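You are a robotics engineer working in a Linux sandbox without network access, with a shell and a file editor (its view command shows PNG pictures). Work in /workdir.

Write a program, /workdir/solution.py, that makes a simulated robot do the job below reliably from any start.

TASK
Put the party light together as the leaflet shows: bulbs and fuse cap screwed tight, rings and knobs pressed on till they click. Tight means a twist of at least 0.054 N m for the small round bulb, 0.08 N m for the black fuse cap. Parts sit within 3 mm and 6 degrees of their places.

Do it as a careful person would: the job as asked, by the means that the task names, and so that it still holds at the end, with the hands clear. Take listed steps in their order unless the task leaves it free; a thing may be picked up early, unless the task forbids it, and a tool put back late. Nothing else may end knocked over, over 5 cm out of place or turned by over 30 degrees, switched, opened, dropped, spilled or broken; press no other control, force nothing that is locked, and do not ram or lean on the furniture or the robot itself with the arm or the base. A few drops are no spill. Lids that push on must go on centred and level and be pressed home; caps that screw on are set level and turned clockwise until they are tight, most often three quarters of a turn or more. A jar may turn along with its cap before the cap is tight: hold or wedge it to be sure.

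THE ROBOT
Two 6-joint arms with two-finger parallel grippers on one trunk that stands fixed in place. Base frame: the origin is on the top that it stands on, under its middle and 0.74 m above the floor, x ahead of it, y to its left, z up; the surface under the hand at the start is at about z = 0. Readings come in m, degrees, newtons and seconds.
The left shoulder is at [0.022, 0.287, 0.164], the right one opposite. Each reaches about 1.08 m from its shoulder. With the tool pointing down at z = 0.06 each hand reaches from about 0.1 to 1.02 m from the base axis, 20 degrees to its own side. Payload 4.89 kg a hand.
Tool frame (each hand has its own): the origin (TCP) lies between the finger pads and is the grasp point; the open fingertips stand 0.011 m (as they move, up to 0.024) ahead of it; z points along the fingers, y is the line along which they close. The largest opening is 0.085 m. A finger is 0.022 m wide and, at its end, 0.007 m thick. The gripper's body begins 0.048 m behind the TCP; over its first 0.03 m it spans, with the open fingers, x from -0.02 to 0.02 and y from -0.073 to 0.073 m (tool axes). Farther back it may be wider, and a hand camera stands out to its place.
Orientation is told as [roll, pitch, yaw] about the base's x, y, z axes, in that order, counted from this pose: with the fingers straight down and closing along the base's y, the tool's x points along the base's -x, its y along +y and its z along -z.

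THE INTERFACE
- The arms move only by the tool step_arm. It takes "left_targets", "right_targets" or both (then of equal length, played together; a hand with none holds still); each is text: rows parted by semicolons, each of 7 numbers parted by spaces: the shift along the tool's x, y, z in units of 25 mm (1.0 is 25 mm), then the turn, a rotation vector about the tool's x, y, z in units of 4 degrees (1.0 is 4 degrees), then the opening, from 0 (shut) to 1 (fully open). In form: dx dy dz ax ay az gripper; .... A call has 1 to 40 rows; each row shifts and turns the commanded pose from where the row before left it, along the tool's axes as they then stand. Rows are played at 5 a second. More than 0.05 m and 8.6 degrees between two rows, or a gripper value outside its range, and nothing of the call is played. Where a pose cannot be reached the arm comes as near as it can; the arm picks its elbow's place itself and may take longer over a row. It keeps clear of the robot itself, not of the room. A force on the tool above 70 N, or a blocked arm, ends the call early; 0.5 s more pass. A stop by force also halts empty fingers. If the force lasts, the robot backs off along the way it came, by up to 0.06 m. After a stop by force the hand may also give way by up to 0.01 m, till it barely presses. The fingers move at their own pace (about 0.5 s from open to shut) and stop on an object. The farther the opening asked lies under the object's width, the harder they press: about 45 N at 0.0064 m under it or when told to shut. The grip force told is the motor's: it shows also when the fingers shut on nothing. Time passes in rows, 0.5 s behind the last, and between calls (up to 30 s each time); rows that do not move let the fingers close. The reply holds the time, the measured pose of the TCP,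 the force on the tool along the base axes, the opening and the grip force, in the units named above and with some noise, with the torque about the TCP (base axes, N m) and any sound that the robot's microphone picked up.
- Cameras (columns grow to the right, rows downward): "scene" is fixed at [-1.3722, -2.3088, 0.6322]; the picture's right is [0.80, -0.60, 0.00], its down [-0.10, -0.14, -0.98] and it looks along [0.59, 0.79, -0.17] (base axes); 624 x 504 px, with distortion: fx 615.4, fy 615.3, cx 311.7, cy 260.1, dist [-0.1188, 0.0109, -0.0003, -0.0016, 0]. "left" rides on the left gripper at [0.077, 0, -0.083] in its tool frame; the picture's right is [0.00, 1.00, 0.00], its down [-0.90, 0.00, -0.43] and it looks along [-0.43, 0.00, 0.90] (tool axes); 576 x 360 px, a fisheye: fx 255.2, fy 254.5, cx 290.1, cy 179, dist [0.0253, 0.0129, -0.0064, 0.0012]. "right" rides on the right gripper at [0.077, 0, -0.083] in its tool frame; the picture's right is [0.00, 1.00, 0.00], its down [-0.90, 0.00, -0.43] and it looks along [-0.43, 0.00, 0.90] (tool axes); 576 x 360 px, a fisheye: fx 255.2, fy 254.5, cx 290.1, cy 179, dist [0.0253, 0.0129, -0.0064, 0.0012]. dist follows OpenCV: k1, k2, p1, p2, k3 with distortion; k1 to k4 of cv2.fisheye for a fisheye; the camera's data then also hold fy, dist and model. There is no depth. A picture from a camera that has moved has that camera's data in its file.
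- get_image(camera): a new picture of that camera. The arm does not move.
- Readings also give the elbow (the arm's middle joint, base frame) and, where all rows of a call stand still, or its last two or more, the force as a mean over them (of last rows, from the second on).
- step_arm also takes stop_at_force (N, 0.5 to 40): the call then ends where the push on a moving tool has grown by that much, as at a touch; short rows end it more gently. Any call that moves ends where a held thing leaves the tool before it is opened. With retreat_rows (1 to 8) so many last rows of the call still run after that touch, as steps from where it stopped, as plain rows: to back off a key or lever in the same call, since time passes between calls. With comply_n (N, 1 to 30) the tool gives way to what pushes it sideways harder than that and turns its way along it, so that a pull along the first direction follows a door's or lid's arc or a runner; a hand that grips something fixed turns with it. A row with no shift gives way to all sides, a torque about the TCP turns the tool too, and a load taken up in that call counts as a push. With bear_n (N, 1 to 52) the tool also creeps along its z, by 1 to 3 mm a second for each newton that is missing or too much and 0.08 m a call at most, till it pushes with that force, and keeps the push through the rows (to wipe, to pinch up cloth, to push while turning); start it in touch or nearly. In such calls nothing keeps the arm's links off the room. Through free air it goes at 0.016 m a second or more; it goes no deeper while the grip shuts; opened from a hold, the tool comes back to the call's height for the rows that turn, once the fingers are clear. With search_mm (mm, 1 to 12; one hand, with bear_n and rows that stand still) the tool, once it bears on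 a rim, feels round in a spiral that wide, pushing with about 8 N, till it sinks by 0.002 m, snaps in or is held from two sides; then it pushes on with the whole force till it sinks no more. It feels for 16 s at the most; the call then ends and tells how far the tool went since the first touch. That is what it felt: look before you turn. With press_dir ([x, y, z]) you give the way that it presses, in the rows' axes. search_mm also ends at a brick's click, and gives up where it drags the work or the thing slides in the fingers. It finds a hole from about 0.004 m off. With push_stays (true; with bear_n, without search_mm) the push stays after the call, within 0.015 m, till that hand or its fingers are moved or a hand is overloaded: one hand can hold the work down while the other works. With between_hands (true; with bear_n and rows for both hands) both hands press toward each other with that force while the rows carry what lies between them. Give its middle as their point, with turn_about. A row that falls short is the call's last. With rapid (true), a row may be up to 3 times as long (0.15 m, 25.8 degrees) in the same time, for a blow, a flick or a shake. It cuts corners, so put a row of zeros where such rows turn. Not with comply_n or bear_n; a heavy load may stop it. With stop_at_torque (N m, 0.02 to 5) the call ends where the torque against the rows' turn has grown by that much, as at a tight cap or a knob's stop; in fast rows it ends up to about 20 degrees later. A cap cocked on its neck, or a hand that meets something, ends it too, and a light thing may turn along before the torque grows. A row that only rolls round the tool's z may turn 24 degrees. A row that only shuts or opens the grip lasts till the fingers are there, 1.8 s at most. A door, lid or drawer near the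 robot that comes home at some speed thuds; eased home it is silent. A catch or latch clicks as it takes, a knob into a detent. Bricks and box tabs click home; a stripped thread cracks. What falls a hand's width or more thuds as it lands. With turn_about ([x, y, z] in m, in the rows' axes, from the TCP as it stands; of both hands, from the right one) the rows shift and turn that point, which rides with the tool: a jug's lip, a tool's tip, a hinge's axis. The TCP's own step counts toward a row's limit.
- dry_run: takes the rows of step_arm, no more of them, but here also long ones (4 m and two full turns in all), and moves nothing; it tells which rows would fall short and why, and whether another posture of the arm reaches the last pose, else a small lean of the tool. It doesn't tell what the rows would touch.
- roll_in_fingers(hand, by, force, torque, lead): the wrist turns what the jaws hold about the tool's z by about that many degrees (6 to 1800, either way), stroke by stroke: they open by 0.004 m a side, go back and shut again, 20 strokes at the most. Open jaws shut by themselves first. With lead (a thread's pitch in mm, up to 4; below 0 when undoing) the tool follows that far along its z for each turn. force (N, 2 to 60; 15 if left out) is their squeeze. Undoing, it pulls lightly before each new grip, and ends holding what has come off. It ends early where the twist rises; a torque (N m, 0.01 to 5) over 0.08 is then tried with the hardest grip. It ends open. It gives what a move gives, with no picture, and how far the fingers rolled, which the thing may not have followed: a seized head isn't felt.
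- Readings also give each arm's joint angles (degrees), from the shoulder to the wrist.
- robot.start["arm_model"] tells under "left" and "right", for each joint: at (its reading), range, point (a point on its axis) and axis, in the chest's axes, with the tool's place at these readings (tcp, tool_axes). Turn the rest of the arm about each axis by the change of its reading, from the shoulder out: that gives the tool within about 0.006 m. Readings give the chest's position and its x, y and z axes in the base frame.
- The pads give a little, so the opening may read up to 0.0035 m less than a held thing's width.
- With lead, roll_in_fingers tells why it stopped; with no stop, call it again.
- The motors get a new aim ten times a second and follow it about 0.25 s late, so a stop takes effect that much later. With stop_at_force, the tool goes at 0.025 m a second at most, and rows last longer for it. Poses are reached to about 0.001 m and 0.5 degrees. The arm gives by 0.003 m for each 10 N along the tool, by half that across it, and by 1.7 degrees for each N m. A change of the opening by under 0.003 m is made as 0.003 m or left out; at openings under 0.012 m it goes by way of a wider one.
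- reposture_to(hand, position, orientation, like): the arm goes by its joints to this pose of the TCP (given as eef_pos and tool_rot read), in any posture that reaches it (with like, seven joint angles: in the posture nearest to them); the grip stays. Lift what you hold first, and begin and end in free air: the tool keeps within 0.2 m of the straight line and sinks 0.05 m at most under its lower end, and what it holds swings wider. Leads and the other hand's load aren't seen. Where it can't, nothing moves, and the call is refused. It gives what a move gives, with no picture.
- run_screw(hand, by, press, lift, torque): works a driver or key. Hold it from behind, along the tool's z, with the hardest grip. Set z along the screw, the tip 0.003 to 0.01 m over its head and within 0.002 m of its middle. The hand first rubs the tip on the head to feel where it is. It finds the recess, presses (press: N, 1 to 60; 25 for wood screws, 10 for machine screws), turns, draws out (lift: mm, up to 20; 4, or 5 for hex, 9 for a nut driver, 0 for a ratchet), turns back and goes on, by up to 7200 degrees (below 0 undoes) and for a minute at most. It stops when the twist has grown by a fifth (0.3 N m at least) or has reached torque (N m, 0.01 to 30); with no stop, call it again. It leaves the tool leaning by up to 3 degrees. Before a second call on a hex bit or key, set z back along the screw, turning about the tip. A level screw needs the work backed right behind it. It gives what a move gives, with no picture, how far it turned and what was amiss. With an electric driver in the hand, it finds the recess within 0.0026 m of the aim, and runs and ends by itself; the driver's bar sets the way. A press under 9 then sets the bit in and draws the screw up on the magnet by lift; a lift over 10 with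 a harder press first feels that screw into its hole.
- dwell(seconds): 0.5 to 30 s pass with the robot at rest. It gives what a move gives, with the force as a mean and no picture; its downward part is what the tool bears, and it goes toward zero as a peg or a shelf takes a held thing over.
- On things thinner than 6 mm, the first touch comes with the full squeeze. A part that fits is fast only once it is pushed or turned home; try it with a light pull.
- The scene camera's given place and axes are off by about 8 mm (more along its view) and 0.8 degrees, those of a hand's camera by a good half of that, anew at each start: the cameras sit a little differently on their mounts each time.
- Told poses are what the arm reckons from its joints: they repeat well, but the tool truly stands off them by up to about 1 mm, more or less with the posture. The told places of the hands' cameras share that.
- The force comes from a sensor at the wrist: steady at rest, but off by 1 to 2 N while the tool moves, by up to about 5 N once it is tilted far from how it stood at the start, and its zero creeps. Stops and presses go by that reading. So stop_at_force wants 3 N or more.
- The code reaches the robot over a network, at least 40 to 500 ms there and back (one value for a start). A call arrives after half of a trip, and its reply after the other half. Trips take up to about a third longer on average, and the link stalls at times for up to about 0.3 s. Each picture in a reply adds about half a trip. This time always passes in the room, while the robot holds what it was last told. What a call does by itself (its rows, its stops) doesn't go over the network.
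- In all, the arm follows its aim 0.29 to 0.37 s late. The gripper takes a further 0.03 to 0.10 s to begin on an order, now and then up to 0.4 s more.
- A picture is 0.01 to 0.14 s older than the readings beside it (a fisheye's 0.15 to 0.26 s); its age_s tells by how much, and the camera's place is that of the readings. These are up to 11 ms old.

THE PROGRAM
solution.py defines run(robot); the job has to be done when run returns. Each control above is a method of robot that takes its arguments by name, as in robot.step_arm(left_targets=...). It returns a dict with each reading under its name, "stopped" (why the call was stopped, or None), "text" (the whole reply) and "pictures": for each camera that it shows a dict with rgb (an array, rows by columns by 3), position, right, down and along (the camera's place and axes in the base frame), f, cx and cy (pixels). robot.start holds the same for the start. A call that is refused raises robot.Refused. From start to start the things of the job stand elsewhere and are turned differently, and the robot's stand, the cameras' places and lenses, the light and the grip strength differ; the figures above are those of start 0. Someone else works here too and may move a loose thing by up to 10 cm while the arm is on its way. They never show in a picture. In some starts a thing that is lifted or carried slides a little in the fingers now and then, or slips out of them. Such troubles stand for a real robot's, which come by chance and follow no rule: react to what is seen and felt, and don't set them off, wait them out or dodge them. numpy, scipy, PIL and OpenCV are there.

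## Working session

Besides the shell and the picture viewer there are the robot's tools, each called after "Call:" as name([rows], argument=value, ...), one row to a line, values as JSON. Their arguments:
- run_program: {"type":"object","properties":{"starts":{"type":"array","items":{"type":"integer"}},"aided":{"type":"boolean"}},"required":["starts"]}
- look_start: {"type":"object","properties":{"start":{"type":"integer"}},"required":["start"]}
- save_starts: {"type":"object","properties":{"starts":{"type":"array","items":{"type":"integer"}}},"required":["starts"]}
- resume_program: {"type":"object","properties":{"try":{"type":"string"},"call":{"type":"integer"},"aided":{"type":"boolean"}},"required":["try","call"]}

Start 0 reads:
time: 0.0
left_eef_pos: [0.5421, 0.144, 0.3612]
left_tool_rot: [0.0, 0.0, 0.0]
left_wrist_force: [0.0, 0.0, 0.0]
left_torque: [0.0, 0.0, 0.0]
left_gripper_width: 0.0851
left_grip_force: 0.1
left_joint angles: [15.9, 6.4, 0.0, 81.1, 87.5, 90.0, 15.9]
left_elbow: [0.1039, 0.4, 0.5859]
right_eef_pos: [0.6246, -0.3298, 0.2661]
right_tool_rot: [-0.1, 0.0, 0.1]
right_wrist_force: [0.0, 0.0, 0.0]
right_torque: [0.0, 0.0, 0.0]
right_gripper_width: 0.0851
right_grip_force: 0.0
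right_joint angles: [-4.5, 9.6, 0.0, 91.4, 101.0, 90.1, -4.5]
right_elbow: [0.1321, -0.4189, 0.5831]
chest position: [-0.0001, -0.0, 0.1638]
chest axes: [[1.0, 0.0004, 0.0], [-0.0004, 1.0, 0.0], [0.0, 0.0, 1.0]]
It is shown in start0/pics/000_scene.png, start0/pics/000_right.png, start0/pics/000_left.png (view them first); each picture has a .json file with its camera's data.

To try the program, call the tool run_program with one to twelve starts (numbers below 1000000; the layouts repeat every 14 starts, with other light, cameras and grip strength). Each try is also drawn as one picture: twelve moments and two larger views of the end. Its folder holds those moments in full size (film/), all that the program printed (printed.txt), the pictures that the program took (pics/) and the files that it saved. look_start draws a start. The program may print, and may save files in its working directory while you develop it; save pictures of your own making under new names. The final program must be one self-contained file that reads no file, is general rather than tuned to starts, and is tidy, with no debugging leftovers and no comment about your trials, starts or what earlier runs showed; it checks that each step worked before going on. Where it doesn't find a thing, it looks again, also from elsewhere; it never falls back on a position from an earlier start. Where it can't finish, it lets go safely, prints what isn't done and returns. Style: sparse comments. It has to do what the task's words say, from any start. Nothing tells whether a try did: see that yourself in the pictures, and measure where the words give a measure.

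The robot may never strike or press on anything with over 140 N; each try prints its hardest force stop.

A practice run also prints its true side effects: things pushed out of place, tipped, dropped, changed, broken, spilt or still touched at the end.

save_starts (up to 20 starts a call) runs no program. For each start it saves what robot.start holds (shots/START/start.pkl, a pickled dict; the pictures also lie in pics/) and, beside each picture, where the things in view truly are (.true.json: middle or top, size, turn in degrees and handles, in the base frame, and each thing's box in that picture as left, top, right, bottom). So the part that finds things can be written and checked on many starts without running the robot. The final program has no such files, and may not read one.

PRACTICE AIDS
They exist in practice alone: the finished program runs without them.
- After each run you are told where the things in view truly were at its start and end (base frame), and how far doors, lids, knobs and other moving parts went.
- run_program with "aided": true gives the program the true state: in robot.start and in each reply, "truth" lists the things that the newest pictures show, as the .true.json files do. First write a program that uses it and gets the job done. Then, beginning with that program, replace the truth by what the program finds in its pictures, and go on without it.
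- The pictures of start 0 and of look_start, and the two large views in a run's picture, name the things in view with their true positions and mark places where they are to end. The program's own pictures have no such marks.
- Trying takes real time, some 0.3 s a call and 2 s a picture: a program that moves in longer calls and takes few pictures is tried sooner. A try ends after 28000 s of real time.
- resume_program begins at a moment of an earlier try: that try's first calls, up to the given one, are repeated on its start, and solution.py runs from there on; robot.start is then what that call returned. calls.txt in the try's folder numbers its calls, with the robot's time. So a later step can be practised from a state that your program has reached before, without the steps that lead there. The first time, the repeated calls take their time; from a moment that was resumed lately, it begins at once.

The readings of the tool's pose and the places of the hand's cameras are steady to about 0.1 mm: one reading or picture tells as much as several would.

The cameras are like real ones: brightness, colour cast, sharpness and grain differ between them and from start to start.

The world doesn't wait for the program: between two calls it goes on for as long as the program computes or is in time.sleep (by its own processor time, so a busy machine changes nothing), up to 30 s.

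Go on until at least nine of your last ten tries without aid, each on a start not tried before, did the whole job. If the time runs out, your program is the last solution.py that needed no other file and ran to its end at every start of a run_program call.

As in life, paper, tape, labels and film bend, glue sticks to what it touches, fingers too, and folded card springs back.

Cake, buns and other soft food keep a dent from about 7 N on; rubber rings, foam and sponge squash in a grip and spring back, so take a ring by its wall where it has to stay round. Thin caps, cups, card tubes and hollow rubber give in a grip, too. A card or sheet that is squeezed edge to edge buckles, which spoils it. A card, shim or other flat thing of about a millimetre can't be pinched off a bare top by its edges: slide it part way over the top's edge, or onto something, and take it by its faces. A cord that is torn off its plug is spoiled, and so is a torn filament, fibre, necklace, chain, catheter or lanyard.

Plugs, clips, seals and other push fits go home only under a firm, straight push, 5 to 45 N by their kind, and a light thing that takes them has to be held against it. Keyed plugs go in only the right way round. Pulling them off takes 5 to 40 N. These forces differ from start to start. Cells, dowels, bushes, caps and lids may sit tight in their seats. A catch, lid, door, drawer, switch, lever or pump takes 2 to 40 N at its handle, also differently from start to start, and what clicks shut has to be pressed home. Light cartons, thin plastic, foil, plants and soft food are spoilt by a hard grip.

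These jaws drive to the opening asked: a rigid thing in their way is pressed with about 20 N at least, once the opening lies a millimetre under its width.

```bash
cd /workdir; ls -laR . | head -50; cat start0/pics/*.json; nproc; free -g; python3 -c "import cv2, scipy, numpy; print(cv2.__version__, scipy.__version__, numpy.__version__)"; pip list 2>/dev/null
```

```text
.:
total 16
drwxr-xr-x  4 agent agent 4096 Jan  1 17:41 .
drwxr-xr-x 22 root  root  4096 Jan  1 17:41 ..
drwxr-xr-x  2 agent agent 4096 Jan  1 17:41 pics
drwxr-xr-x  3 agent agent 4096 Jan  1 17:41 start0

./pics:
total 8
drwxr-xr-x 2 agent agent 4096 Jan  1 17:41 .
drwxr-xr-x 4 agent agent 4096 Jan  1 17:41 ..

./start0:
total 12
drwxr-xr-x 3 agent agent 4096 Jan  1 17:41 .
drwxr-xr-x 4 agent agent 4096 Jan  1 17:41 ..
drwxr-xr-x 2 agent agent 4096 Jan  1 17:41 pics

./start0/pics:
total 952
drwxr-xr-x 2 agent agent   4096 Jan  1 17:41 .
drwxr-xr-x 3 agent agent   4096 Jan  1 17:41 ..
-rw-r--r-- 1 agent agent    270 Jan  1  1970 000_left.json
-rw-r--r-- 1 agent agent 302587 Jan  1  1970 000_left.png
-rw-r--r-- 1 agent agent    273 Jan  1  1970 000_right.json
-rw-r--r-- 1 agent agent 266534 Jan  1  1970 000_right.png
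-rw-r--r-- 1 agent agent    279 Jan  1  1970 000_scene.json
-rw-r--r-- 1 agent agent 379467 Jan  1  1970 000_scene.png
{"position": [0.4652, 0.144, 0.4441], "right": [-0.0004, 1.0, 0.0001], "down": [0.9024, 0.0003, 0.4308], "along": [0.4308, 0.0003, -0.9024], "f": 255.2, "cx": 290.1, "cy": 179.0, "fy": 254.5, "dist": [0.0253, 0.0129, -0.0064, 0.0012], "model": "fisheye", "age_s": 0.221}{"position": [0.5475, -0.3295, 0.3494], "right": [-0.0008, 1.0, -0.0008], "down": [0.9029, 0.0011, 0.4298], "along": [0.4298, -0.0003, -0.9029], "f": 255.2, "cx": 290.1, "cy": 179.0, "fy": 254.5, "dist": [0.0253, 0.0129, -0.0064, 0.0012], "model": "fisheye", "age_s": 0.18}{"position": [-1.3722, -2.3088, 0.6322], "right": [0.8011, -0.5985, 0.0], "down": [-0.104, -0.1392, -0.9848], "along": [0.5894, 0.7889, -0.1738], "f": 615.4, "cx": 311.7, "cy": 260.1, "fy": 615.3, "dist": [-0.1188, 0.0109, -0.0003, -0.0016, 0], "model": "radial", "age_s": 0.019}2
               total        used        free      shared  buff/cache   available
Mem:               3           0           3           0           0           3
Swap:              0           0           0
4.12.0 1.16.1 2.3.5
```

View /workdir/start0/pics/000_scene.png

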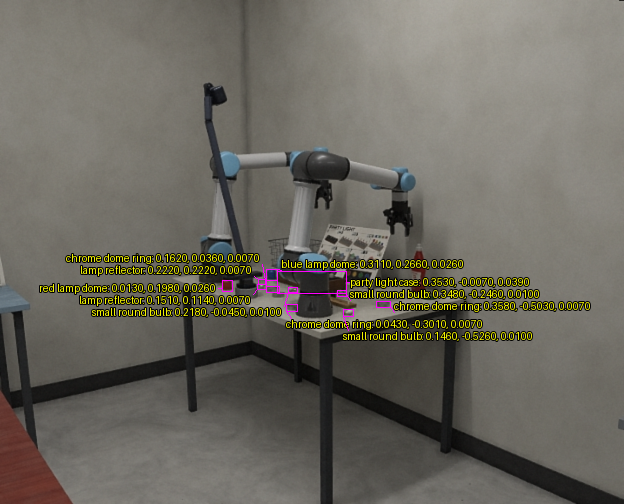

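View /workdir/start0/pics/000_left.png

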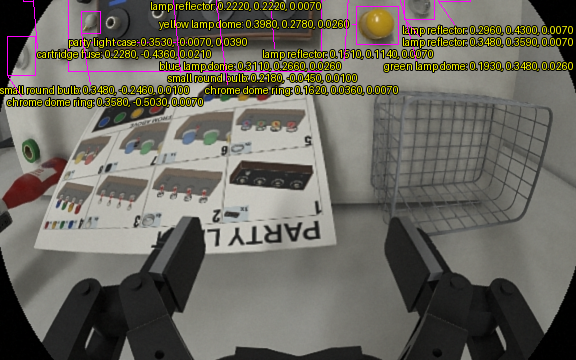

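View /workdir/start0/pics/000_right.png

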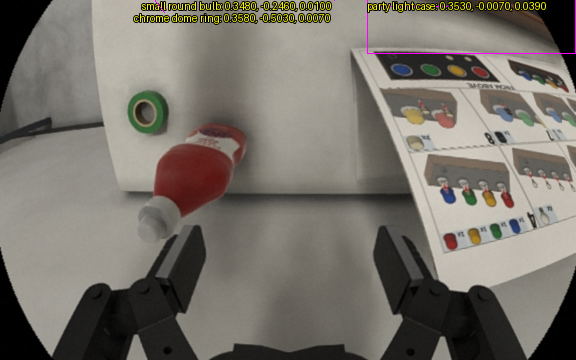

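Call:
save_starts(starts=[0,1,2,3,4,5,6,7,8,9,10,11,12,13])

```text
shots/0: start.pkl, pics/000_scene.true.json, pics/000_right.true.json, pics/000_left.true.json
shots/1: start.pkl, pics/000_scene.true.json, pics/000_right.true.json, pics/000_left.true.json
shots/2: start.pkl, pics/000_scene.true.json, pics/000_right.true.json, pics/000_left.true.json
shots/3: start.pkl, pics/000_scene.true.json, pics/000_right.true.json, pics/000_left.true.json
shots/4: start.pkl, pics/000_scene.true.json, pics/000_right.true.json, pics/000_left.true.json
shots/5: start.pkl, pics/000_scene.true.json, pics/000_right.true.json, pics/000_left.true.json
shots/6: start.pkl, pics/000_scene.true.json, pics/000_right.true.json, pics/000_left.true.json
shots/7: start.pkl, pics/000_scene.true.json, pics/000_right.true.json, pics/000_left.true.json
shots/8: start.pkl, pics/000_scene.true.json, pics/000_right.true.json, pics/000_left.true.json
shots/9: start.pkl, pics/000_scene.true.json, pics/000_right.true.json, pics/000_left.true.json
shots/10: start.pkl, pics/000_scene.true.json, pics/000_right.true.json, pics/000_left.true.json
shots/11: start.pkl, pics/000_scene.true.json, pics/000_right.true.json, pics/000_left.true.json
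shots/12: start.pkl, pics/000_scene.true.json, pics/000_right.true.json, pics/000_left.true.json
shots/13: start.pkl, pics/000_scene.true.json, pics/000_right.true.json, pics/000_left.true.json
```

Call:
look_start(start=1)

```text
time: 0.0
left_eef_pos: [0.4258, 0.475, 0.318]
left_tool_rot: [0.0, 0.0, 0.0]
left_wrist_force: [0.0, 0.0, 0.0]
left_torque: [0.0, 0.0, 0.0]
left_gripper_width: 0.0851
left_grip_force: 0.1
left_joint angles: [-29.8, -20.2, 0.0, 110.6, 90.3, 90.0, -29.8]
left_elbow: [-0.064, 0.341, 0.5631]
right_eef_pos: [0.5609, -0.0081, 0.3089]
right_tool_rot: [0.0, 0.0, 0.0]
right_wrist_force: [0.0, 0.0, 0.0]
right_torque: [0.0, 0.0, 0.0]
right_gripper_width: 0.0851
right_grip_force: 0.0
right_joint angles: [27.5, 19.6, 0.0, 72.3, 92.0, 90.0, 27.5]
right_elbow: [0.1829, -0.3481, 0.5639]
chest position: [-0.0, 0.0001, 0.164]
chest axes: [[1.0, 0.0, 0.0], [0.0, 1.0, 0.0], [0.0, 0.0, 1.0]]
pictures: runs/002_start1/pics/000_scene.png, runs/002_start1/pics/000_right.png, runs/002_start1/pics/000_left.png
```

```bash
cd /workdir; ls shots/0 shots/0/pics; cat shots/0/pics/000_scene.true.json; echo; cat shots/0/pics/000_left.true.json; echo; python3 -c "
import pickle
d=pickle.load(open('shots/0/start.pkl','rb'))
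for k,v in d.items():
    if k=='pictures':
        for c,p in v.items(): print(c,{a:(b if a!='rgb' else b.shape) for a,b in p.items()})
    else: print(k,repr(v))
"
```

```text
shots/0:
pics
start.pkl

shots/0/pics:
000_left.json
000_left.png
000_left.true.json
000_right.json
000_right.png
000_right.true.json
000_scene.json
000_scene.png
000_scene.true.json
{"time_s": 0.0, "things": [{"name": "party light case", "centre": [0.353, -0.007, 0.039], "size": [0.36, 0.15, 0.078], "yaw": -91.0, "tilt": 0, "foot_top_z": [0.0, 0.078], "box": [277, 271, 346, 293]}, {"name": "lamp reflector", "centre": [0.296, 0.43, 0.007], "size": [0.038, 0.038, 0.014], "yaw": -86.0, "tilt": 0, "foot_top_z": [0.0, 0.014]}, {"name": "red lamp dome", "centre": [0.013, 0.198, 0.026], "size": [0.052, 0.052, 0.052], "yaw": -86.0, "tilt": 0, "foot_top_z": [0.0, 0.052], "box": [222, 280, 232, 291]}, {"name": "lamp reflector", "centre": [0.151, 0.114, 0.007], "size": [0.038, 0.038, 0.014], "yaw": 126.0, "tilt": 0, "foot_top_z": [0.0, 0.014], "box": [257, 284, 266, 289]}, {"name": "yellow lamp dome", "centre": [0.398, 0.278, 0.026], "size": [0.052, 0.052, 0.052], "yaw": -11.0, "tilt": 0, "foot_top_z": [0.0, 0.052]}, {"name": "lamp reflector", "centre": [0.222, 0.222, 0.007], "size": [0.038, 0.038, 0.014], "yaw": -121.0, "tilt": 0, "foot_top_z": [0.0, 0.014], "box": [258, 279, 266, 284]}, {"name": "green lamp dome", "centre": [0.193, 0.348, 0.026], "size": [0.052, 0.052, 0.052], "yaw": -37.0, "tilt": 0, "foot_top_z": [0.0, 0.052]}, {"name": "lamp reflector", "centre": [0.348, 0.359, 0.007], "size": [0.038, 0.038, 0.014], "yaw": 133.0, "tilt": 0, "foot_top_z": [0.0, 0.014]}, {"name": "blue lamp dome", "centre": [0.311, 0.266, 0.026], "size": [0.052, 0.052, 0.052], "yaw": 170.0, "tilt": 0, "foot_top_z": [0.0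, 0.052], "box": [266, 269, 277, 280]}, {"name": "cartridge fuse", "centre": [0.228, -0.436, 0.021], "size": [0.006, 0.006, 0.032], "yaw": -90.0, "tilt": 0, "foot_top_z": [0.005, 0.037]}, {"name": "small round bulb", "centre": [0.218, -0.045, 0.01], "size": [0.025, 0.024, 0.041], "yaw": -107.0, "tilt": 77, "foot_top_z": [-0.006, 0.026], "box": [288, 287, 297, 292]}, {"name": "chrome dome ring", "centre": [0.162, 0.036, 0.007], "size": [0.059, 0.059, 0.013], "yaw": -94.0, "tilt": 0, "foot_top_z": [0.0, 0.013], "box": [266, 286, 279, 292]}, {"name": "small round bulb", "centre": [0.348, -0.246, 0.01], "size": [0.025, 0.024, 0.041], "yaw": -153.0, "tilt": 77, "foot_top_z": [-0.006, 0.026], "box": [337, 290, 346, 296]}, {"name": "chrome dome ring", "centre": [0.043, -0.301, 0.007], "size": [0.059, 0.059, 0.013], "yaw": 172.0, "tilt": 0, "foot_top_z": [0.0, 0.013], "box": [286, 304, 297, 311]}, {"name": "small round bulb", "centre": [0.146, -0.526, 0.01], "size": [0.025, 0.024, 0.041], "yaw": 56.0, "tilt": 77, "foot_top_z": [-0.006, 0.026], "box": [343, 309, 353, 316]}, {"name": "chrome dome ring", "centre": [0.358, -0.503, 0.007], "size": [0.059, 0.059, 0.013], "yaw": -80.0, "tilt": 0, "foot_top_z": [0.0, 0.013], "box": [376, 301, 390, 307]}]}
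{"time_s": 0.0, "things": [{"name": "party light case", "centre": [0.353, -0.007, 0.039], "size": [0.36, 0.15, 0.078], "yaw": -91.0, "tilt": 0, "foot_top_z": [0.0, 0.078], "box": [68, -62, 321, 71]}, {"name": "lamp reflector", "centre": [0.296, 0.43, 0.007], "size": [0.038, 0.038, 0.014], "yaw": -86.0, "tilt": 0, "foot_top_z": [0.0, 0.014], "box": [438, -30, 470, 1]}, {"name": "red lamp dome", "centre": [0.013, 0.198, 0.026], "size": [0.052, 0.052, 0.052], "yaw": -86.0, "tilt": 0, "foot_top_z": [0.0, 0.052]}, {"name": "lamp reflector", "centre": [0.151, 0.114, 0.007], "size": [0.038, 0.038, 0.014], "yaw": 126.0, "tilt": 0, "foot_top_z": [0.0, 0.014], "box": [262, -119, 287, -97]}, {"name": "yellow lamp dome", "centre": [0.398, 0.278, 0.026], "size": [0.052, 0.052, 0.052], "yaw": -11.0, "tilt": 0, "foot_top_z": [0.0, 0.052], "box": [356, 6, 398, 44]}, {"name": "lamp reflector", "centre": [0.222, 0.222, 0.007], "size": [0.038, 0.038, 0.014], "yaw": -121.0, "tilt": 0, "foot_top_z": [0.0, 0.014], "box": [328, -86, 357, -61]}, {"name": "green lamp dome", "centre": [0.193, 0.348, 0.026], "size": [0.052, 0.052, 0.052], "yaw": -37.0, "tilt": 0, "foot_top_z": [0.0, 0.052], "box": [386, -102, 446, -52]}, {"name": "lamp reflector", "centre": [0.348, 0.359, 0.007], "size": [0.038, 0.038, 0.014], "yaw": 133.0, "tilt": 0, "foot_top_z": [0.0, 0.014], "box": [404, -10, 434, 19]}, {"name": "blue lamp dome", "centre": [0.311, 0.266, 0.026], "size": [0.052, 0.052, 0.052], "yaw": 170.0, "tilt": 0, "foot_top_z": [0.0, 0.052], "box": [348, -47, 394, -6]}, {"name": "cartridge fuse", "centre": [0.228, -0.436, 0.021], "size": [0.006, 0.006, 0.032], "yaw": -90.0, "tilt": 0, "foot_top_z": [0.005, 0.037], "box": [23, -11, 33, 1]}, {"name": "small round bulb", "centre": [0.218, -0.045, 0.01], "size":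 [0.025, 0.024, 0.041], "yaw": -107.0, "tilt": 77, "foot_top_z": [-0.006, 0.026], "box": [168, -80, 193, -53]}, {"name": "chrome dome ring", "centre": [0.162, 0.036, 0.007], "size": [0.059, 0.059, 0.013], "yaw": -94.0, "tilt": 0, "foot_top_z": [0.0, 0.013], "box": [205, -116, 250, -81]}, {"name": "small round bulb", "centre": [0.348, -0.246, 0.01], "size": [0.025, 0.024, 0.041], "yaw": -153.0, "tilt": 77, "foot_top_z": [-0.006, 0.026], "box": [81, 11, 100, 33]}, {"name": "chrome dome ring", "centre": [0.043, -0.301, 0.007], "size": [0.059, 0.059, 0.013], "yaw": 172.0, "tilt": 0, "foot_top_z": [0.0, 0.013]}, {"name": "small round bulb", "centre": [0.146, -0.526, 0.01], "size": [0.025, 0.024, 0.041], "yaw": 56.0, "tilt": 77, "foot_top_z": [-0.006, 0.026]}, {"name": "chrome dome ring", "centre": [0.358, -0.503, 0.007], "size": [0.059, 0.059, 0.013], "yaw": -80.0, "tilt": 0, "foot_top_z": [0.0, 0.013], "box": [7, 36, 35, 75]}]}
stopped None
text 'time: 0.0\nleft_eef_pos: [0.5421, 0.144, 0.3612]\nleft_tool_rot: [0.0, 0.0, 0.0]\nleft_wrist_force: [0.0, 0.0, 0.0]\nleft_torque: [0.0, 0.0, 0.0]\nleft_gripper_width: 0.0851\nleft_grip_force: 0.1\nleft_joint angles: [15.9, 6.4, 0.0, 81.1, 87.5, 90.0, 15.9]\nleft_elbow: [0.1039, 0.4, 0.5859]\nright_eef_pos: [0.6246, -0.3298, 0.2661]\nright_tool_rot: [-0.1, 0.0, 0.1]\nright_wrist_force: [0.0, 0.0, 0.0]\nright_torque: [0.0, 0.0, 0.0]\nright_gripper_width: 0.0851\nright_grip_force: 0.0\nright_joint angles: [-4.5, 9.6, 0.0, 91.4, 101.0, 90.1, -4.5]\nright_elbow: [0.1321, -0.4189, 0.5831]\nchest position: [-0.0001, -0.0, 0.1638]\nchest axes: [[1.0, 0.0004, 0.0], [-0.0004, 1.0, 0.0], [0.0, 0.0, 1.0]]'
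time 0.0
left_eef_pos [0.5421, 0.144, 0.3612]
left_tool_rot [0.0, 0.0, 0.0]
left_wrist_force [0.0, 0.0, 0.0]
left_torque [0.0, 0.0, 0.0]
left_gripper_width 0.0851
left_grip_force 0.1
left_joint angles [15.9, 6.4, 0.0, 81.1, 87.5, 90.0, 15.9]
left_elbow [0.1039, 0.4, 0.5859]
right_eef_pos [0.6246, -0.3298, 0.2661]
right_tool_rot [-0.1, 0.0, 0.1]
right_wrist_force [0.0, 0.0, 0.0]
right_torque [0.0, 0.0, 0.0]
right_gripper_width 0.0851
right_grip_force 0.0
right_joint angles [-4.5, 9.6, 0.0, 91.4, 101.0, 90.1, -4.5]
right_elbow [0.1321, -0.4189, 0.5831]
chest position [-0.0001, -0.0, 0.1638]
chest axes [[1.0, 0.0004, 0.0], [-0.0004, 1.0, 0.0], [0.0, 0.0, 1.0]]
scene {'position': array([-1.3722, -2.3088,  0.6322]), 'right': array([ 0.8011, -0.5985,  0.    ]), 'down': array([-0.104 , -0.1392, -0.9848]), 'along': array([ 0.5894,  0.7889, -0.1738]), 'f': 615.4, 'cx': 311.7, 'cy': 260.1, 'fy': 615.3, 'dist': array([-0.1188,  0.0109, -0.0003, -0.0016,  0.    ]), 'model': 'radial', 'age_s': 0.019, 'rgb': (504, 624, 3)}
right {'position': array([ 0.5475, -0.3295,  0.3494]), 'right': array([-8.e-04,  1.e+00, -8.e-04]), 'down': array([0.9029, 0.0011, 0.4298]), 'along': array([ 4.298e-01, -3.000e-04, -9.029e-01]), 'f': 255.2, 'cx': 290.1, 'cy': 179.0, 'fy': 254.5, 'dist': array([ 0.0253,  0.0129, -0.0064,  0.0012]), 'model': 'fisheye', 'age_s': 0.18, 'rgb': (360, 576, 3)}
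left {'position': array([0.4652, 0.144 , 0.4441]), 'right': array([-4.e-04,  1.e+00,  1.e-04]), 'down': array([9.024e-01, 3.000e-04, 4.308e-01]), 'along': array([ 4.308e-01,  3.000e-04, -9.024e-01]), 'f': 255.2, 'cx': 290.1, 'cy': 179.0, 'fy': 254.5, 'dist': array([ 0.0253,  0.0129, -0.0064,  0.0012]), 'model': 'fisheye', 'age_s': 0.221, 'rgb': (360, 576, 3)}
arm_model {'left': {'at': [15.85, 6.44, 0.0, 81.06, 87.52, 89.99, 15.86], 'range': [[-170.0, 170.0], [-95.0, 112.0], [0.0, 0.0], [2.0, 164.0], [-66.0, 273.0], [-170.0, 170.0], [-175.0, 175.0]], 'point': [[0.06, 0.42, 0.0], [0.0223, 0.2872, 0.0], [0.0223, 0.2872, 0.0], [0.104, 0.4002, 0.4224], [0.4807, 0.2933, 0.4394], [0.446, 0.1711, 0.4394], [0.5422, 0.1438, 0.3394]], 'axis': [[0.0, 0.0, -1.0], [0.2731, 0.962, 0.0], [0.0, 0.0, 0.0], [0.2731, 0.962, 0.0], [-0.2731, -0.962, 0.0], [0.962, -0.2731, 0.0002], [-0.0002, 0.0002, 1.0]], 'slides': [False, False, False, False, False, False, False], 'tcp': [0.5422, 0.1437, 0.1974], 'tool_axes': [[-1.0, -0.0002, -0.0002], [-0.0002, 1.0, -0.0002], [0.0002, -0.0002, -1.0]]}, 'right': {'at': [-4.5, 9.63, 0.0, 91.36, 100.96, 90.05, -4.53], 'range': [[-170.0, 170.0], [-95.0, 112.0], [0.0, 0.0], [2.0, 164.0], [-66.0, 273.0], [-170.0, 170.0], [-175.0, 175.0]], 'point': [[0.06, -0.42, 0.0], [0.0708, -0.2824, 0.0], [0.0708, -0.2824, 0.0], [0.1314, -0.4186, 0.419], [0.5151, -0.4488, 0.3443], [0.525, -0.3222, 0.3443], [0.6247, -0.3302, 0.2442]], 'axis': [[0.0, 0.0, 1.0], [0.0785, 0.9969, 0.0], [0.0, 0.0, 0.0], [0.0785, 0.9969, 0.0], [-0.0785, -0.9969, 0.0], [-0.9969, 0.0785, 0.0006], [-0.0007, -0.0009, -1.0]], 'slides': [False, False, False, False, False, False, False], 'tcp': [0.6246, -0.3303, 0.1022], 'tool_axes': [[-1.0, -0.0005, 0.0007], [-0.0005, 1.0, -0.0009], [-0.0007, -0.0009, -1.0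]]}}
```

View /workdir/runs/002_start1/pics/000_left.png

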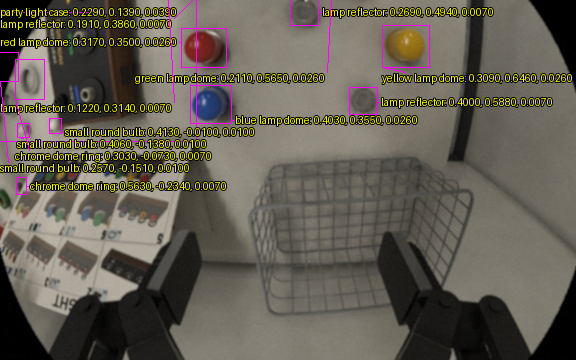

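View /workdir/runs/002_start1/pics/000_right.png

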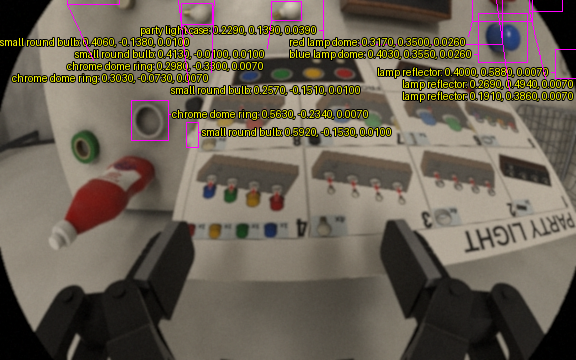

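```bash
cd /workdir; cat > /tmp/l.py <<'E'
import json,glob,pickle
for s in range(14):
    seen={}
    for c in ['scene','left','right']:
        d=json.load(open(f'shots/{s}/pics/000_{c}.true.json'))
        for t in d['things']:
            seen[(t['name'],tuple(t['centre']))]=t
    st=pickle.load(open(f'shots/{s}/start.pkl','rb'))
    print('==',s,st['left_eef_pos'],st['right_eef_pos'],st['chest position'],st['pictures']['scene']['position'])
    for k,t in sorted(seen.items()):
        extra={a:b for a,b in t.items() if a not in('name','centre','size','yaw','tilt','foot_top_z','box')}
        print('  ',t['name'],t['centre'],t['size'] if s==0 or 'knob' in t['name'] or 'cap' in t['name'] else '',t['yaw'],t['tilt'],extra or '')
E
python3 /tmp/l.py
```

```text
== 0 [0.5421, 0.144, 0.3612] [0.6246, -0.3298, 0.2661] [-0.0001, -0.0, 0.1638] [-1.3722 -2.3088  0.6322]
   blue lamp dome [0.311, 0.266, 0.026] [0.052, 0.052, 0.052] 170.0 0 
   cartridge fuse [0.228, -0.436, 0.021] [0.006, 0.006, 0.032] -90.0 0 
   chrome dome ring [0.043, -0.301, 0.007] [0.059, 0.059, 0.013] 172.0 0 
   chrome dome ring [0.162, 0.036, 0.007] [0.059, 0.059, 0.013] -94.0 0 
   chrome dome ring [0.358, -0.503, 0.007] [0.059, 0.059, 0.013] -80.0 0 
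   green lamp dome [0.193, 0.348, 0.026] [0.052, 0.052, 0.052] -37.0 0 
   lamp reflector [0.151, 0.114, 0.007] [0.038, 0.038, 0.014] 126.0 0 
   lamp reflector [0.222, 0.222, 0.007] [0.038, 0.038, 0.014] -121.0 0 
   lamp reflector [0.296, 0.43, 0.007] [0.038, 0.038, 0.014] -86.0 0 
   lamp reflector [0.348, 0.359, 0.007] [0.038, 0.038, 0.014] 133.0 0 
   party light case [0.353, -0.007, 0.039] [0.36, 0.15, 0.078] -91.0 0 
   red lamp dome [0.013, 0.198, 0.026] [0.052, 0.052, 0.052] -86.0 0 
   small round bulb [0.146, -0.526, 0.01] [0.025, 0.024, 0.041] 56.0 77 
   small round bulb [0.218, -0.045, 0.01] [0.025, 0.024, 0.041] -107.0 77 
   small round bulb [0.348, -0.246, 0.01] [0.025, 0.024, 0.041] -153.0 77 
   yellow lamp dome [0.398, 0.278, 0.026] [0.052, 0.052, 0.052] -11.0 0 
== 1 [0.4258, 0.475, 0.318] [0.5609, -0.0081, 0.3089] [-0.0, 0.0001, 0.164] [0.0075 0.0726 1.1422]
   blue lamp dome [0.403, 0.355, 0.026]  -87.0 0 
   chrome dome ring [0.298, -0.33, 0.007]  1.0 0 
   chrome dome ring [0.303, -0.073, 0.007]  -164.0 0 
   chrome dome ring [0.563, -0.234, 0.007]  164.0 0 
   green lamp dome [0.211, 0.565, 0.026]  100.0 0 
   lamp reflector [0.122, 0.314, 0.007]  150.0 0 
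   lamp reflector [0.191, 0.386, 0.007]  -3.0 0 
   lamp reflector [0.269, 0.494, 0.007]  -24.0 0 
   lamp reflector [0.4, 0.588, 0.007]  -132.0 0 
   party light case [0.229, 0.139, 0.039]  1.0 0 
   red lamp dome [0.317, 0.35, 0.026]  106.0 0 
   small round bulb [0.257, -0.151, 0.01]  -69.0 77 
   small round bulb [0.406, -0.138, 0.01]  171.0 77 
   small round bulb [0.413, -0.01, 0.01]  -160.0 77 
   small round bulb [0.592, -0.153, 0.01]  76.0 77 
   yellow lamp dome [0.309, 0.646, 0.026]  -16.0 0 
== 2 [0.5606, 0.021, 0.3294] [0.4194, -0.4304, 0.3159] [-0.0001, 0.0001, 0.1639] [-0.0229 -0.0371  1.1516]
   blue lamp dome [0.261, 0.377, 0.026]  -11.0 0 
   cartridge fuse [0.215, -0.478, 0.021]  -87.0 0 
   chrome dome ring [0.132, -0.567, 0.007]  -52.0 0 
   chrome dome ring [0.341, -0.381, 0.007]  12.0 0 
   chrome dome ring [0.473, -0.556, 0.007]  -178.0 0 
   green lamp dome [0.129, -0.014, 0.026]  174.0 0 
   lamp reflector [0.11, 0.074, 0.007]  -20.0 0 
   lamp reflector [0.226, 0.237, 0.007]  55.0 0 
   lamp reflector [0.422, -0.01, 0.007]  -8.0 0 
   lamp reflector [0.423, 0.404, 0.007]  143.0 0 
   party light case [0.301, -0.058, 0.039]  -89.0 0 
   red lamp dome [0.125, 0.229, 0.026]  -58.0 0 
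   small round bulb [0.352, -0.287, 0.01]  146.0 77 
   small round bulb [0.419, -0.316, 0.01]  69.0 77 
   small round bulb [0.56, -0.327, 0.01]  -130.0 77 
   yellow lamp dome [0.415, 0.266, 0.026]  65.0 0 
== 3 [0.6416, 0.429, 0.3111] [0.4675, -0.0825, 0.3469] [-0.0001, 0.0, 0.1641] [-0.0141  0.0248  1.2277]
   blue lamp dome [0.425, 0.315, 0.026]  -101.0 0 
   cartridge fuse [0.218, -0.403, 0.021]  -89.0 0 
   chrome dome ring [0.271, -0.496, 0.007]  -67.0 0 
   chrome dome ring [0.389, -0.199, 0.007]  -176.0 0 
   chrome dome ring [0.446, -0.302, 0.007]  -125.0 0 
   green lamp dome [0.056, 0.115, 0.026]  -14.0 0 
   lamp reflector [0.144, 0.145, 0.007]  175.0 0 
   lamp reflector [0.163, 0.528, 0.007]  -27.0 0 
   lamp reflector [0.235, 0.463, 0.007]  -43.0 0 
   lamp reflector [0.291, 0.34, 0.007]  -75.0 0 
   party light case [0.328, 0.051, 0.039]  -90.0 0 
   red lamp dome [0.178, 0.338, 0.026]  72.0 0 
   small round bulb [0.12, -0.065, 0.01]  77.0 77 
   small round bulb [0.195, 0.04, 0.01]  108.0 77 
   small round bulb [0.211, 0.155, 0.01]  -37.0 77 
   yellow lamp dome [0.35, 0.446, 0.026]  -107.0 0 
== 4 [0.354, 0.4816, 0.3329] [0.4732, 0.0396, 0.3043] [-0.0, 0.0001, 0.1641] [0.0149 0.0919 1.2236]
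   blue lamp dome [0.328, 0.491, 0.026]  -57.0 0 
   cartridge fuse [0.255, -0.292, 0.021]  -83.0 0 
   chrome dome ring [0.121, -0.015, 0.007]  160.0 0 
   chrome dome ring [0.357, -0.181, 0.007]  58.0 0 
   chrome dome ring [0.476, -0.248, 0.007]  -34.0 0 
   green lamp dome [0.226, 0.511, 0.026]  91.0 0 
   lamp reflector [0.16, 0.253, 0.007]  -108.0 0 
   lamp reflector [0.179, 0.659, 0.007]  -177.0 0 
   lamp reflector [0.26, 0.395, 0.007]  -19.0 0 
   lamp reflector [0.441, 0.318, 0.007]  7.0 0 
   party light case [0.305, 0.14, 0.039]  -90.0 0 
   red lamp dome [0.422, 0.569, 0.026]  158.0 0 
   small round bulb [0.226, -0.366, 0.01]  120.0 77 
   small round bulb [0.434, -0.066, 0.01]  115.0 77 
   small round bulb [0.434, 0.144, 0.01]  -138.0 77 
   yellow lamp dome [0.307, 0.681, 0.026]  94.0 0 
== 5 [0.4954, 0.3482, 0.3025] [0.5558, -0.0756, 0.313] [0.0001, 0.0001, 0.1641] [-5.0000e-04  7.0000e-04  1.1847e+00]
   blue lamp dome [0.426, 0.438, 0.026]  172.0 0 
   cartridge fuse [0.228, -0.33, 0.021]  -94.0 0 
   chrome dome ring [0.095, 0.079, 0.007]  -169.0 0 
   chrome dome ring [0.121, -0.098, 0.007]  103.0 0 
   chrome dome ring [0.346, -0.133, 0.007]  -102.0 0 
   green lamp dome [0.415, 0.666, 0.026]  -145.0 0 
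   lamp reflector [0.147, 0.317, 0.007]  -18.0 0 
   lamp reflector [0.246, 0.66, 0.007]  172.0 0 
   lamp reflector [0.305, 0.557, 0.007]  101.0 0 
   lamp reflector [0.437, 0.265, 0.007]  -152.0 0 
   party light case [0.28, 0.13, 0.039]  -90.0 0 
   red lamp dome [0.198, 0.539, 0.026]  -125.0 0 
   small round bulb [0.086, -0.007, 0.01]  113.0 77 
   small round bulb [0.356, -0.336, 0.01]  -93.0 77 
   small round bulb [0.432, -0.31, 0.01]  -114.0 77 
   yellow lamp dome [0.339, 0.424, 0.026]  -147.0 0 
== 6 [0.5048, 0.5647, 0.2982] [0.5552, -0.0799, 0.3117] [0.0001, 0.0, 0.164] [-0.2378  0.3507  1.4393]
   blue lamp dome [0.326, 0.582, 0.026]  12.0 0 
   cartridge fuse [0.244, -0.279, 0.021]  -104.0 0 
   chrome dome ring [0.383, -0.225, 0.007]  -79.0 0 
   chrome dome ring [0.444, -0.123, 0.007]  15.0 0 
   chrome dome ring [0.447, 0.082, 0.007]  114.0 0 
   green lamp dome [0.185, 0.508, 0.026]  95.0 0 
   lamp reflector [0.068, 0.305, 0.007]  -91.0 0 
   lamp reflector [0.177, 0.109, 0.007]  -65.0 0 
   lamp reflector [0.177, 0.423, 0.007]  -144.0 0 
   lamp reflector [0.18, 0.184, 0.007]  -155.0 0 
   party light case [0.305, 0.14, 0.039]  -90.0 0 
   red lamp dome [0.357, 0.407, 0.026]  -106.0 0 
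   small round bulb [0.178, 0.033, 0.01]  -45.0 77 
   small round bulb [0.374, -0.155, 0.01]  -108.0 77 
   small round bulb [0.473, -0.207, 0.01]  135.0 77 
   yellow lamp dome [0.425, 0.506, 0.026]  27.0 0 
== 7 [0.5073, 0.2394, 0.3677] [0.6477, -0.3192, 0.2878] [0.0001, -0.0001, 0.1638] [0.0374 0.2224 1.1602]
   blue lamp dome [0.29, 0.225, 0.026]  20.0 0 
   cartridge fuse [0.223, -0.341, 0.021]  -90.0 0 
   chrome dome ring [0.034, -0.095, 0.007]  166.0 0 
   chrome dome ring [0.25, -0.439, 0.007]  -24.0 0 
   chrome dome ring [0.508, -0.26, 0.007]  -101.0 0 
   green lamp dome [0.427, 0.436, 0.026]  92.0 0 
   lamp reflector [0.186, 0.47, 0.007]  -55.0 0 
   lamp reflector [0.195, 0.396, 0.007]  150.0 0 
   lamp reflector [0.217, 0.173, 0.007]  107.0 0 
   lamp reflector [0.445, 0.373, 0.007]  -174.0 0 
   party light case [0.281, 0.017, 0.039]  169.0 0 
   red lamp dome [0.365, 0.329, 0.026]  118.0 0 
   small round bulb [0.31, -0.173, 0.01]  -51.0 77 
   small round bulb [0.351, -0.499, 0.01]  -112.0 77 
   small round bulb [0.39, -0.385, 0.01]  2.0 77 
   yellow lamp dome [0.374, 0.224, 0.026]  62.0 0 
== 8 [0.5607, -0.0269, 0.3049] [0.3908, -0.4542, 0.3421] [0.0001, 0.0, 0.1642] [ 0.0131 -0.3633  1.1951]
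   blue lamp dome [0.434, 0.014, 0.026]  -166.0 0 
   cartridge fuse [0.183, -0.446, 0.021]  -81.0 0 
   chrome dome ring [0.307, -0.266, 0.007]  -91.0 0 
   chrome dome ring [0.41, -0.26, 0.007]  -82.0 0 
   chrome dome ring [0.503, -0.286, 0.007]  -80.0 0 
   green lamp dome [0.215, 0.411, 0.026]  98.0 0 
   lamp reflector [0.155, 0.089, 0.007]  123.0 0 
   lamp reflector [0.266, 0.304, 0.007]  178.0 0 
   lamp reflector [0.306, 0.224, 0.007]  -150.0 0 
   lamp reflector [0.399, 0.306, 0.007]  -175.0 0 
   party light case [0.288, -0.012, 0.039]  -92.0 0 
   red lamp dome [0.399, 0.474, 0.026]  86.0 0 
   small round bulb [0.137, -0.029, 0.01]  -10.0 77 
   small round bulb [0.272, -0.436, 0.01]  51.0 77 
   small round bulb [0.384, -0.432, 0.01]  -175.0 77 
   yellow lamp dome [0.019, 0.151, 0.026]  -148.0 0 
== 9 [0.5361, 0.3748, 0.2909] [0.5385, -0.1571, 0.3611] [-0.0001, -0.0002, 0.164] [ 0.0251 -0.0033  1.141 ]
   blue lamp dome [0.442, 0.277, 0.026]  95.0 0 
   cartridge fuse [0.216, -0.309, 0.021]  -91.0 0 
   chrome dome ring [0.328, -0.125, 0.007]  -154.0 0 
   chrome dome ring [0.452, -0.129, 0.007]  -122.0 0 
   chrome dome ring [0.585, -0.135, 0.007]  73.0 0 
   green lamp dome [0.131, 0.578, 0.026]  -80.0 0 
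   lamp reflector [0.112, 0.232, 0.007]  -29.0 0 
   lamp reflector [0.17, 0.385, 0.007]  73.0 0 
   lamp reflector [0.294, 0.515, 0.007]  -39.0 0 
   lamp reflector [0.428, 0.461, 0.007]  104.0 0 
   party light case [0.305, 0.14, 0.039]  -90.0 0 
   red lamp dome [0.422, 0.6, 0.026]  69.0 0 
   small round bulb [0.071, 0.093, 0.01]  -23.0 77 
   small round bulb [0.096, 0.153, 0.01]  177.0 77 
   small round bulb [0.335, -0.27, 0.01]  148.0 77 
   yellow lamp dome [0.333, 0.408, 0.026]  -70.0 0 
== 10 [0.5464, 0.1275, 0.3427] [0.6537, -0.2819, 0.272] [-0.0001, -0.0, 0.164] [0.0577 0.0833 1.1763]
   blue lamp dome [0.461, 0.118, 0.026]  -40.0 0 
   cartridge fuse [0.225, -0.34, 0.021]  -90.0 0 
   chrome dome ring [0.146, 0.12, 0.007]  -91.0 0 
   chrome dome ring [0.308, -0.146, 0.007]  100.0 0 
   chrome dome ring [0.428, -0.142, 0.007]  132.0 0 
   chrome dome ring [0.52, -0.177, 0.007]  11.0 0 
   green lamp dome [0.411, 0.504, 0.026]  60.0 0 
   lamp reflector [0.072, 0.207, 0.007]  -97.0 0 
   lamp reflector [0.219, 0.363, 0.007]  -112.0 0 
   lamp reflector [0.239, 0.537, 0.007]  86.0 0 
   lamp reflector [0.337, 0.363, 0.007]  70.0 0 
   party light case [0.316, 0.11, 0.039]  -91.0 0 
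   red lamp dome [0.23, 0.464, 0.026]  47.0 0 
   small round bulb [0.115, -0.038, 0.01]  110.0 77 
   small round bulb [0.289, -0.27, 0.01]  80.0 77 
   small round bulb [0.315, -0.362, 0.01]  43.0 77 
== 11 [0.5525, 0.092, 0.2941] [0.5982, -0.3801, 0.3681] [0.0002, -0.0, 0.1639] [ 0.022  -0.2685  1.1332]
   blue lamp dome [0.14, 0.273, 0.026]  43.0 0 
   cartridge fuse [0.218, -0.381, 0.021]  -88.0 0 
   chrome dome ring [0.146, 0.006, 0.007]  -127.0 0 
   chrome dome ring [0.306, -0.227, 0.007]  -54.0 0 
   chrome dome ring [0.406, -0.235, 0.007]  151.0 0 
   green lamp dome [0.458, 0.153, 0.026]  -120.0 0 
   lamp reflector [0.032, 0.281, 0.007]  -35.0 0 
   lamp reflector [0.207, 0.485, 0.007]  9.0 0 
   lamp reflector [0.451, 0.258, 0.007]  102.0 0 
   lamp reflector [0.46, 0.058, 0.007]  -103.0 0 
   party light case [0.305, 0.04, 0.039]  -90.0 0 
   red lamp dome [0.323, 0.492, 0.026]  80.0 0 
   small round bulb [0.391, -0.331, 0.01]  52.0 77 
   small round bulb [0.498, -0.399, 0.01]  -56.0 77 
   small round bulb [0.501, -0.336, 0.01]  10.0 77 
   yellow lamp dome [0.408, 0.344, 0.026]  171.0 0 
== 12 [0.5517, 0.102, 0.2702] [0.5614, -0.3656, 0.2782] [0.0001, 0.0002, 0.1641] [ 0.0014 -0.0604  1.2581]
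   blue lamp dome [0.431, 0.468, 0.026]  11.0 0 
   cartridge fuse [0.223, -0.395, 0.021]  -91.0 0 
   chrome dome ring [0.361, -0.25, 0.007]  -17.0 0 
   chrome dome ring [0.411, -0.334, 0.007]  179.0 0 
   chrome dome ring [0.448, -0.512, 0.007]  -101.0 0 
   chrome dome ring [0.496, -0.234, 0.007]  139.0 0 
   lamp reflector [0.085, 0.304, 0.007]  -158.0 0 
   lamp reflector [0.154, 0.09, 0.007]  -84.0 0 
   lamp reflector [0.193, 0.397, 0.007]  155.0 0 
   lamp reflector [0.339, 0.361, 0.007]  163.0 0 
   party light case [0.296, 0.047, 0.039]  -91.0 0 
   red lamp dome [0.273, 0.451, 0.026]  -89.0 0 
   small round bulb [0.118, 0.026, 0.01]  14.0 77 
   small round bulb [0.452, -0.008, 0.01]  88.0 77 
   small round bulb [0.53, -0.326, 0.01]  5.0 77 
   yellow lamp dome [0.468, 0.208, 0.026]  -92.0 0 
== 13 [0.4932, 0.3808, 0.3527] [0.5575, -0.0597, 0.3093] [0.0001, 0.0001, 0.1641] [-0.0344  0.0725  1.2369]
   blue lamp dome [0.408, 0.372, 0.026]  150.0 0 
   cartridge fuse [0.278, -0.311, 0.021]  -80.0 0 
   chrome dome ring [0.149, 0.071, 0.007]  -132.0 0 
   chrome dome ring [0.377, -0.172, 0.007]  -84.0 0 
   chrome dome ring [0.519, -0.279, 0.007]  -25.0 0 
   green lamp dome [0.305, 0.643, 0.026]  -94.0 0 
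   lamp reflector [0.131, 0.561, 0.007]  -155.0 0 
   lamp reflector [0.175, 0.167, 0.007]  -56.0 0 
   lamp reflector [0.294, 0.393, 0.007]  -156.0 0 
   lamp reflector [0.388, 0.452, 0.007]  78.0 0 
   party light case [0.305, 0.14, 0.039]  -90.0 0 
   red lamp dome [0.148, 0.256, 0.026]  106.0 0 
   small round bulb [0.06, -0.099, 0.01]  -72.0 77 
   small round bulb [0.126, -0.192, 0.01]  -142.0 77 
   small round bulb [0.145, -0.039, 0.01]  135.0 77 
   yellow lamp dome [0.372, 0.56, 0.026]  20.0 0 
```

```bash
cd /workdir; mkdir -p tmp; python3 -c "
import cv2,numpy as np
ims=[cv2.imread(f'shots/{s}/pics/000_scene.png') for s in range(14)]
print([i.shape for i in ims])
ims=[cv2.resize(i,(624,504)) for i in ims]
cv2.imwrite('tmp/m1.png',np.vstack([np.hstack(ims[1:4]),np.hstack(ims[4:7])]))
cv2.imwrite('tmp/m2.png',np.vstack([np.hstack(ims[7:10]),np.hstack(ims[10:13])]))
"; for s in 1 2 6 8; do cat shots/$s/pics/000_scene.json; echo; cat shots/$s/pics/000_left.json; echo; done
```

```text
[(504, 624, 3), (504, 624, 3), (504, 624, 3), (504, 624, 3), (504, 624, 3), (504, 624, 3), (504, 624, 3), (504, 624, 3), (504, 624, 3), (504, 624, 3), (504, 624, 3), (504, 624, 3), (504, 624, 3), (504, 624, 3)]
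{"position": [0.0075, 0.0726, 1.1422], "right": [0.2676, -0.9635, 0.0], "down": [-0.9369, -0.2602, -0.2333], "along": [0.2248, 0.0624, -0.9724], "f": 523.5, "cx": 311.7, "cy": 260.1, "fy": 523.4, "dist": [-0.1188, 0.0109, -0.0003, -0.0016, 0], "model": "radial", "age_s": 0.031}
{"position": [0.3493, 0.4753, 0.4007], "right": [-0.0007, 1.0, -0.0002], "down": [0.903, 0.0007, 0.4297], "along": [0.4297, 0.0001, -0.903], "f": 255.2, "cx": 290.1, "cy": 179.0, "fy": 254.5, "dist": [0.0253, 0.0129, -0.0064, 0.0012], "model": "fisheye", "age_s": 0.197}
{"position": [-0.0229, -0.0371, 1.1516], "right": [-0.2568, -0.9665, 0.0], "down": [-0.9245, 0.2457, -0.2915], "along": [0.2817, -0.0749, -0.9566], "f": 493.6, "cx": 311.7, "cy": 260.1, "fy": 493.5, "dist": [-0.1188, 0.0109, -0.0003, -0.0016, 0], "model": "radial", "age_s": 0.043}
{"position": [0.4833, 0.0208, 0.412], "right": [-0.0014, 1.0, 0.0008], "down": [0.9032, 0.0009, 0.4292], "along": [0.4292, 0.0014, -0.9032], "f": 255.2, "cx": 290.1, "cy": 179.0, "fy": 254.5, "dist": [0.0253, 0.0129, -0.0064, 0.0012], "model": "fisheye", "age_s": 0.184}
{"position": [-0.2378, 0.3507, 1.4393], "right": [-0.3201, -0.9474, 0.0], "down": [-0.8608, 0.2909, -0.4177], "along": [0.3957, -0.1337, -0.9086], "f": 615.4, "cx": 311.7, "cy": 260.1, "fy": 615.3, "dist": [-0.1188, 0.0109, -0.0003, -0.0016, 0], "model": "radial", "age_s": 0.07}
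{"position": [0.4276, 0.5645, 0.3807], "right": [-0.0009, 1.0, 0.0012], "down": [0.9029, 0.0003, 0.4299], "along": [0.4299, 0.0014, -0.9029], "f": 255.2, "cx": 290.1, "cy": 179.0, "fy": 254.5, "dist": [0.0253, 0.0129, -0.0064, 0.0012], "model": "fisheye", "age_s": 0.206}
{"position": [0.0131, -0.3633, 1.1951], "right": [0.9359, -0.3523, 0.0], "down": [-0.3318, -0.8815, -0.3361], "along": [0.1184, 0.3145, -0.9418], "f": 519.0, "cx": 311.7, "cy": 260.1, "fy": 518.9, "dist": [-0.1188, 0.0109, -0.0003, -0.0016, 0], "model": "radial", "age_s": 0.116}
{"position": [0.4837, -0.0272, 0.3874], "right": [-0.0032, 1.0, -0.004], "down": [0.9028, 0.0047, 0.4301], "along": [0.4301, -0.0022, -0.9028], "f": 255.2, "cx": 290.1, "cy": 179.0, "fy": 254.5, "dist": [0.0253, 0.0129, -0.0064, 0.0012], "model": "fisheye", "age_s": 0.199}
```

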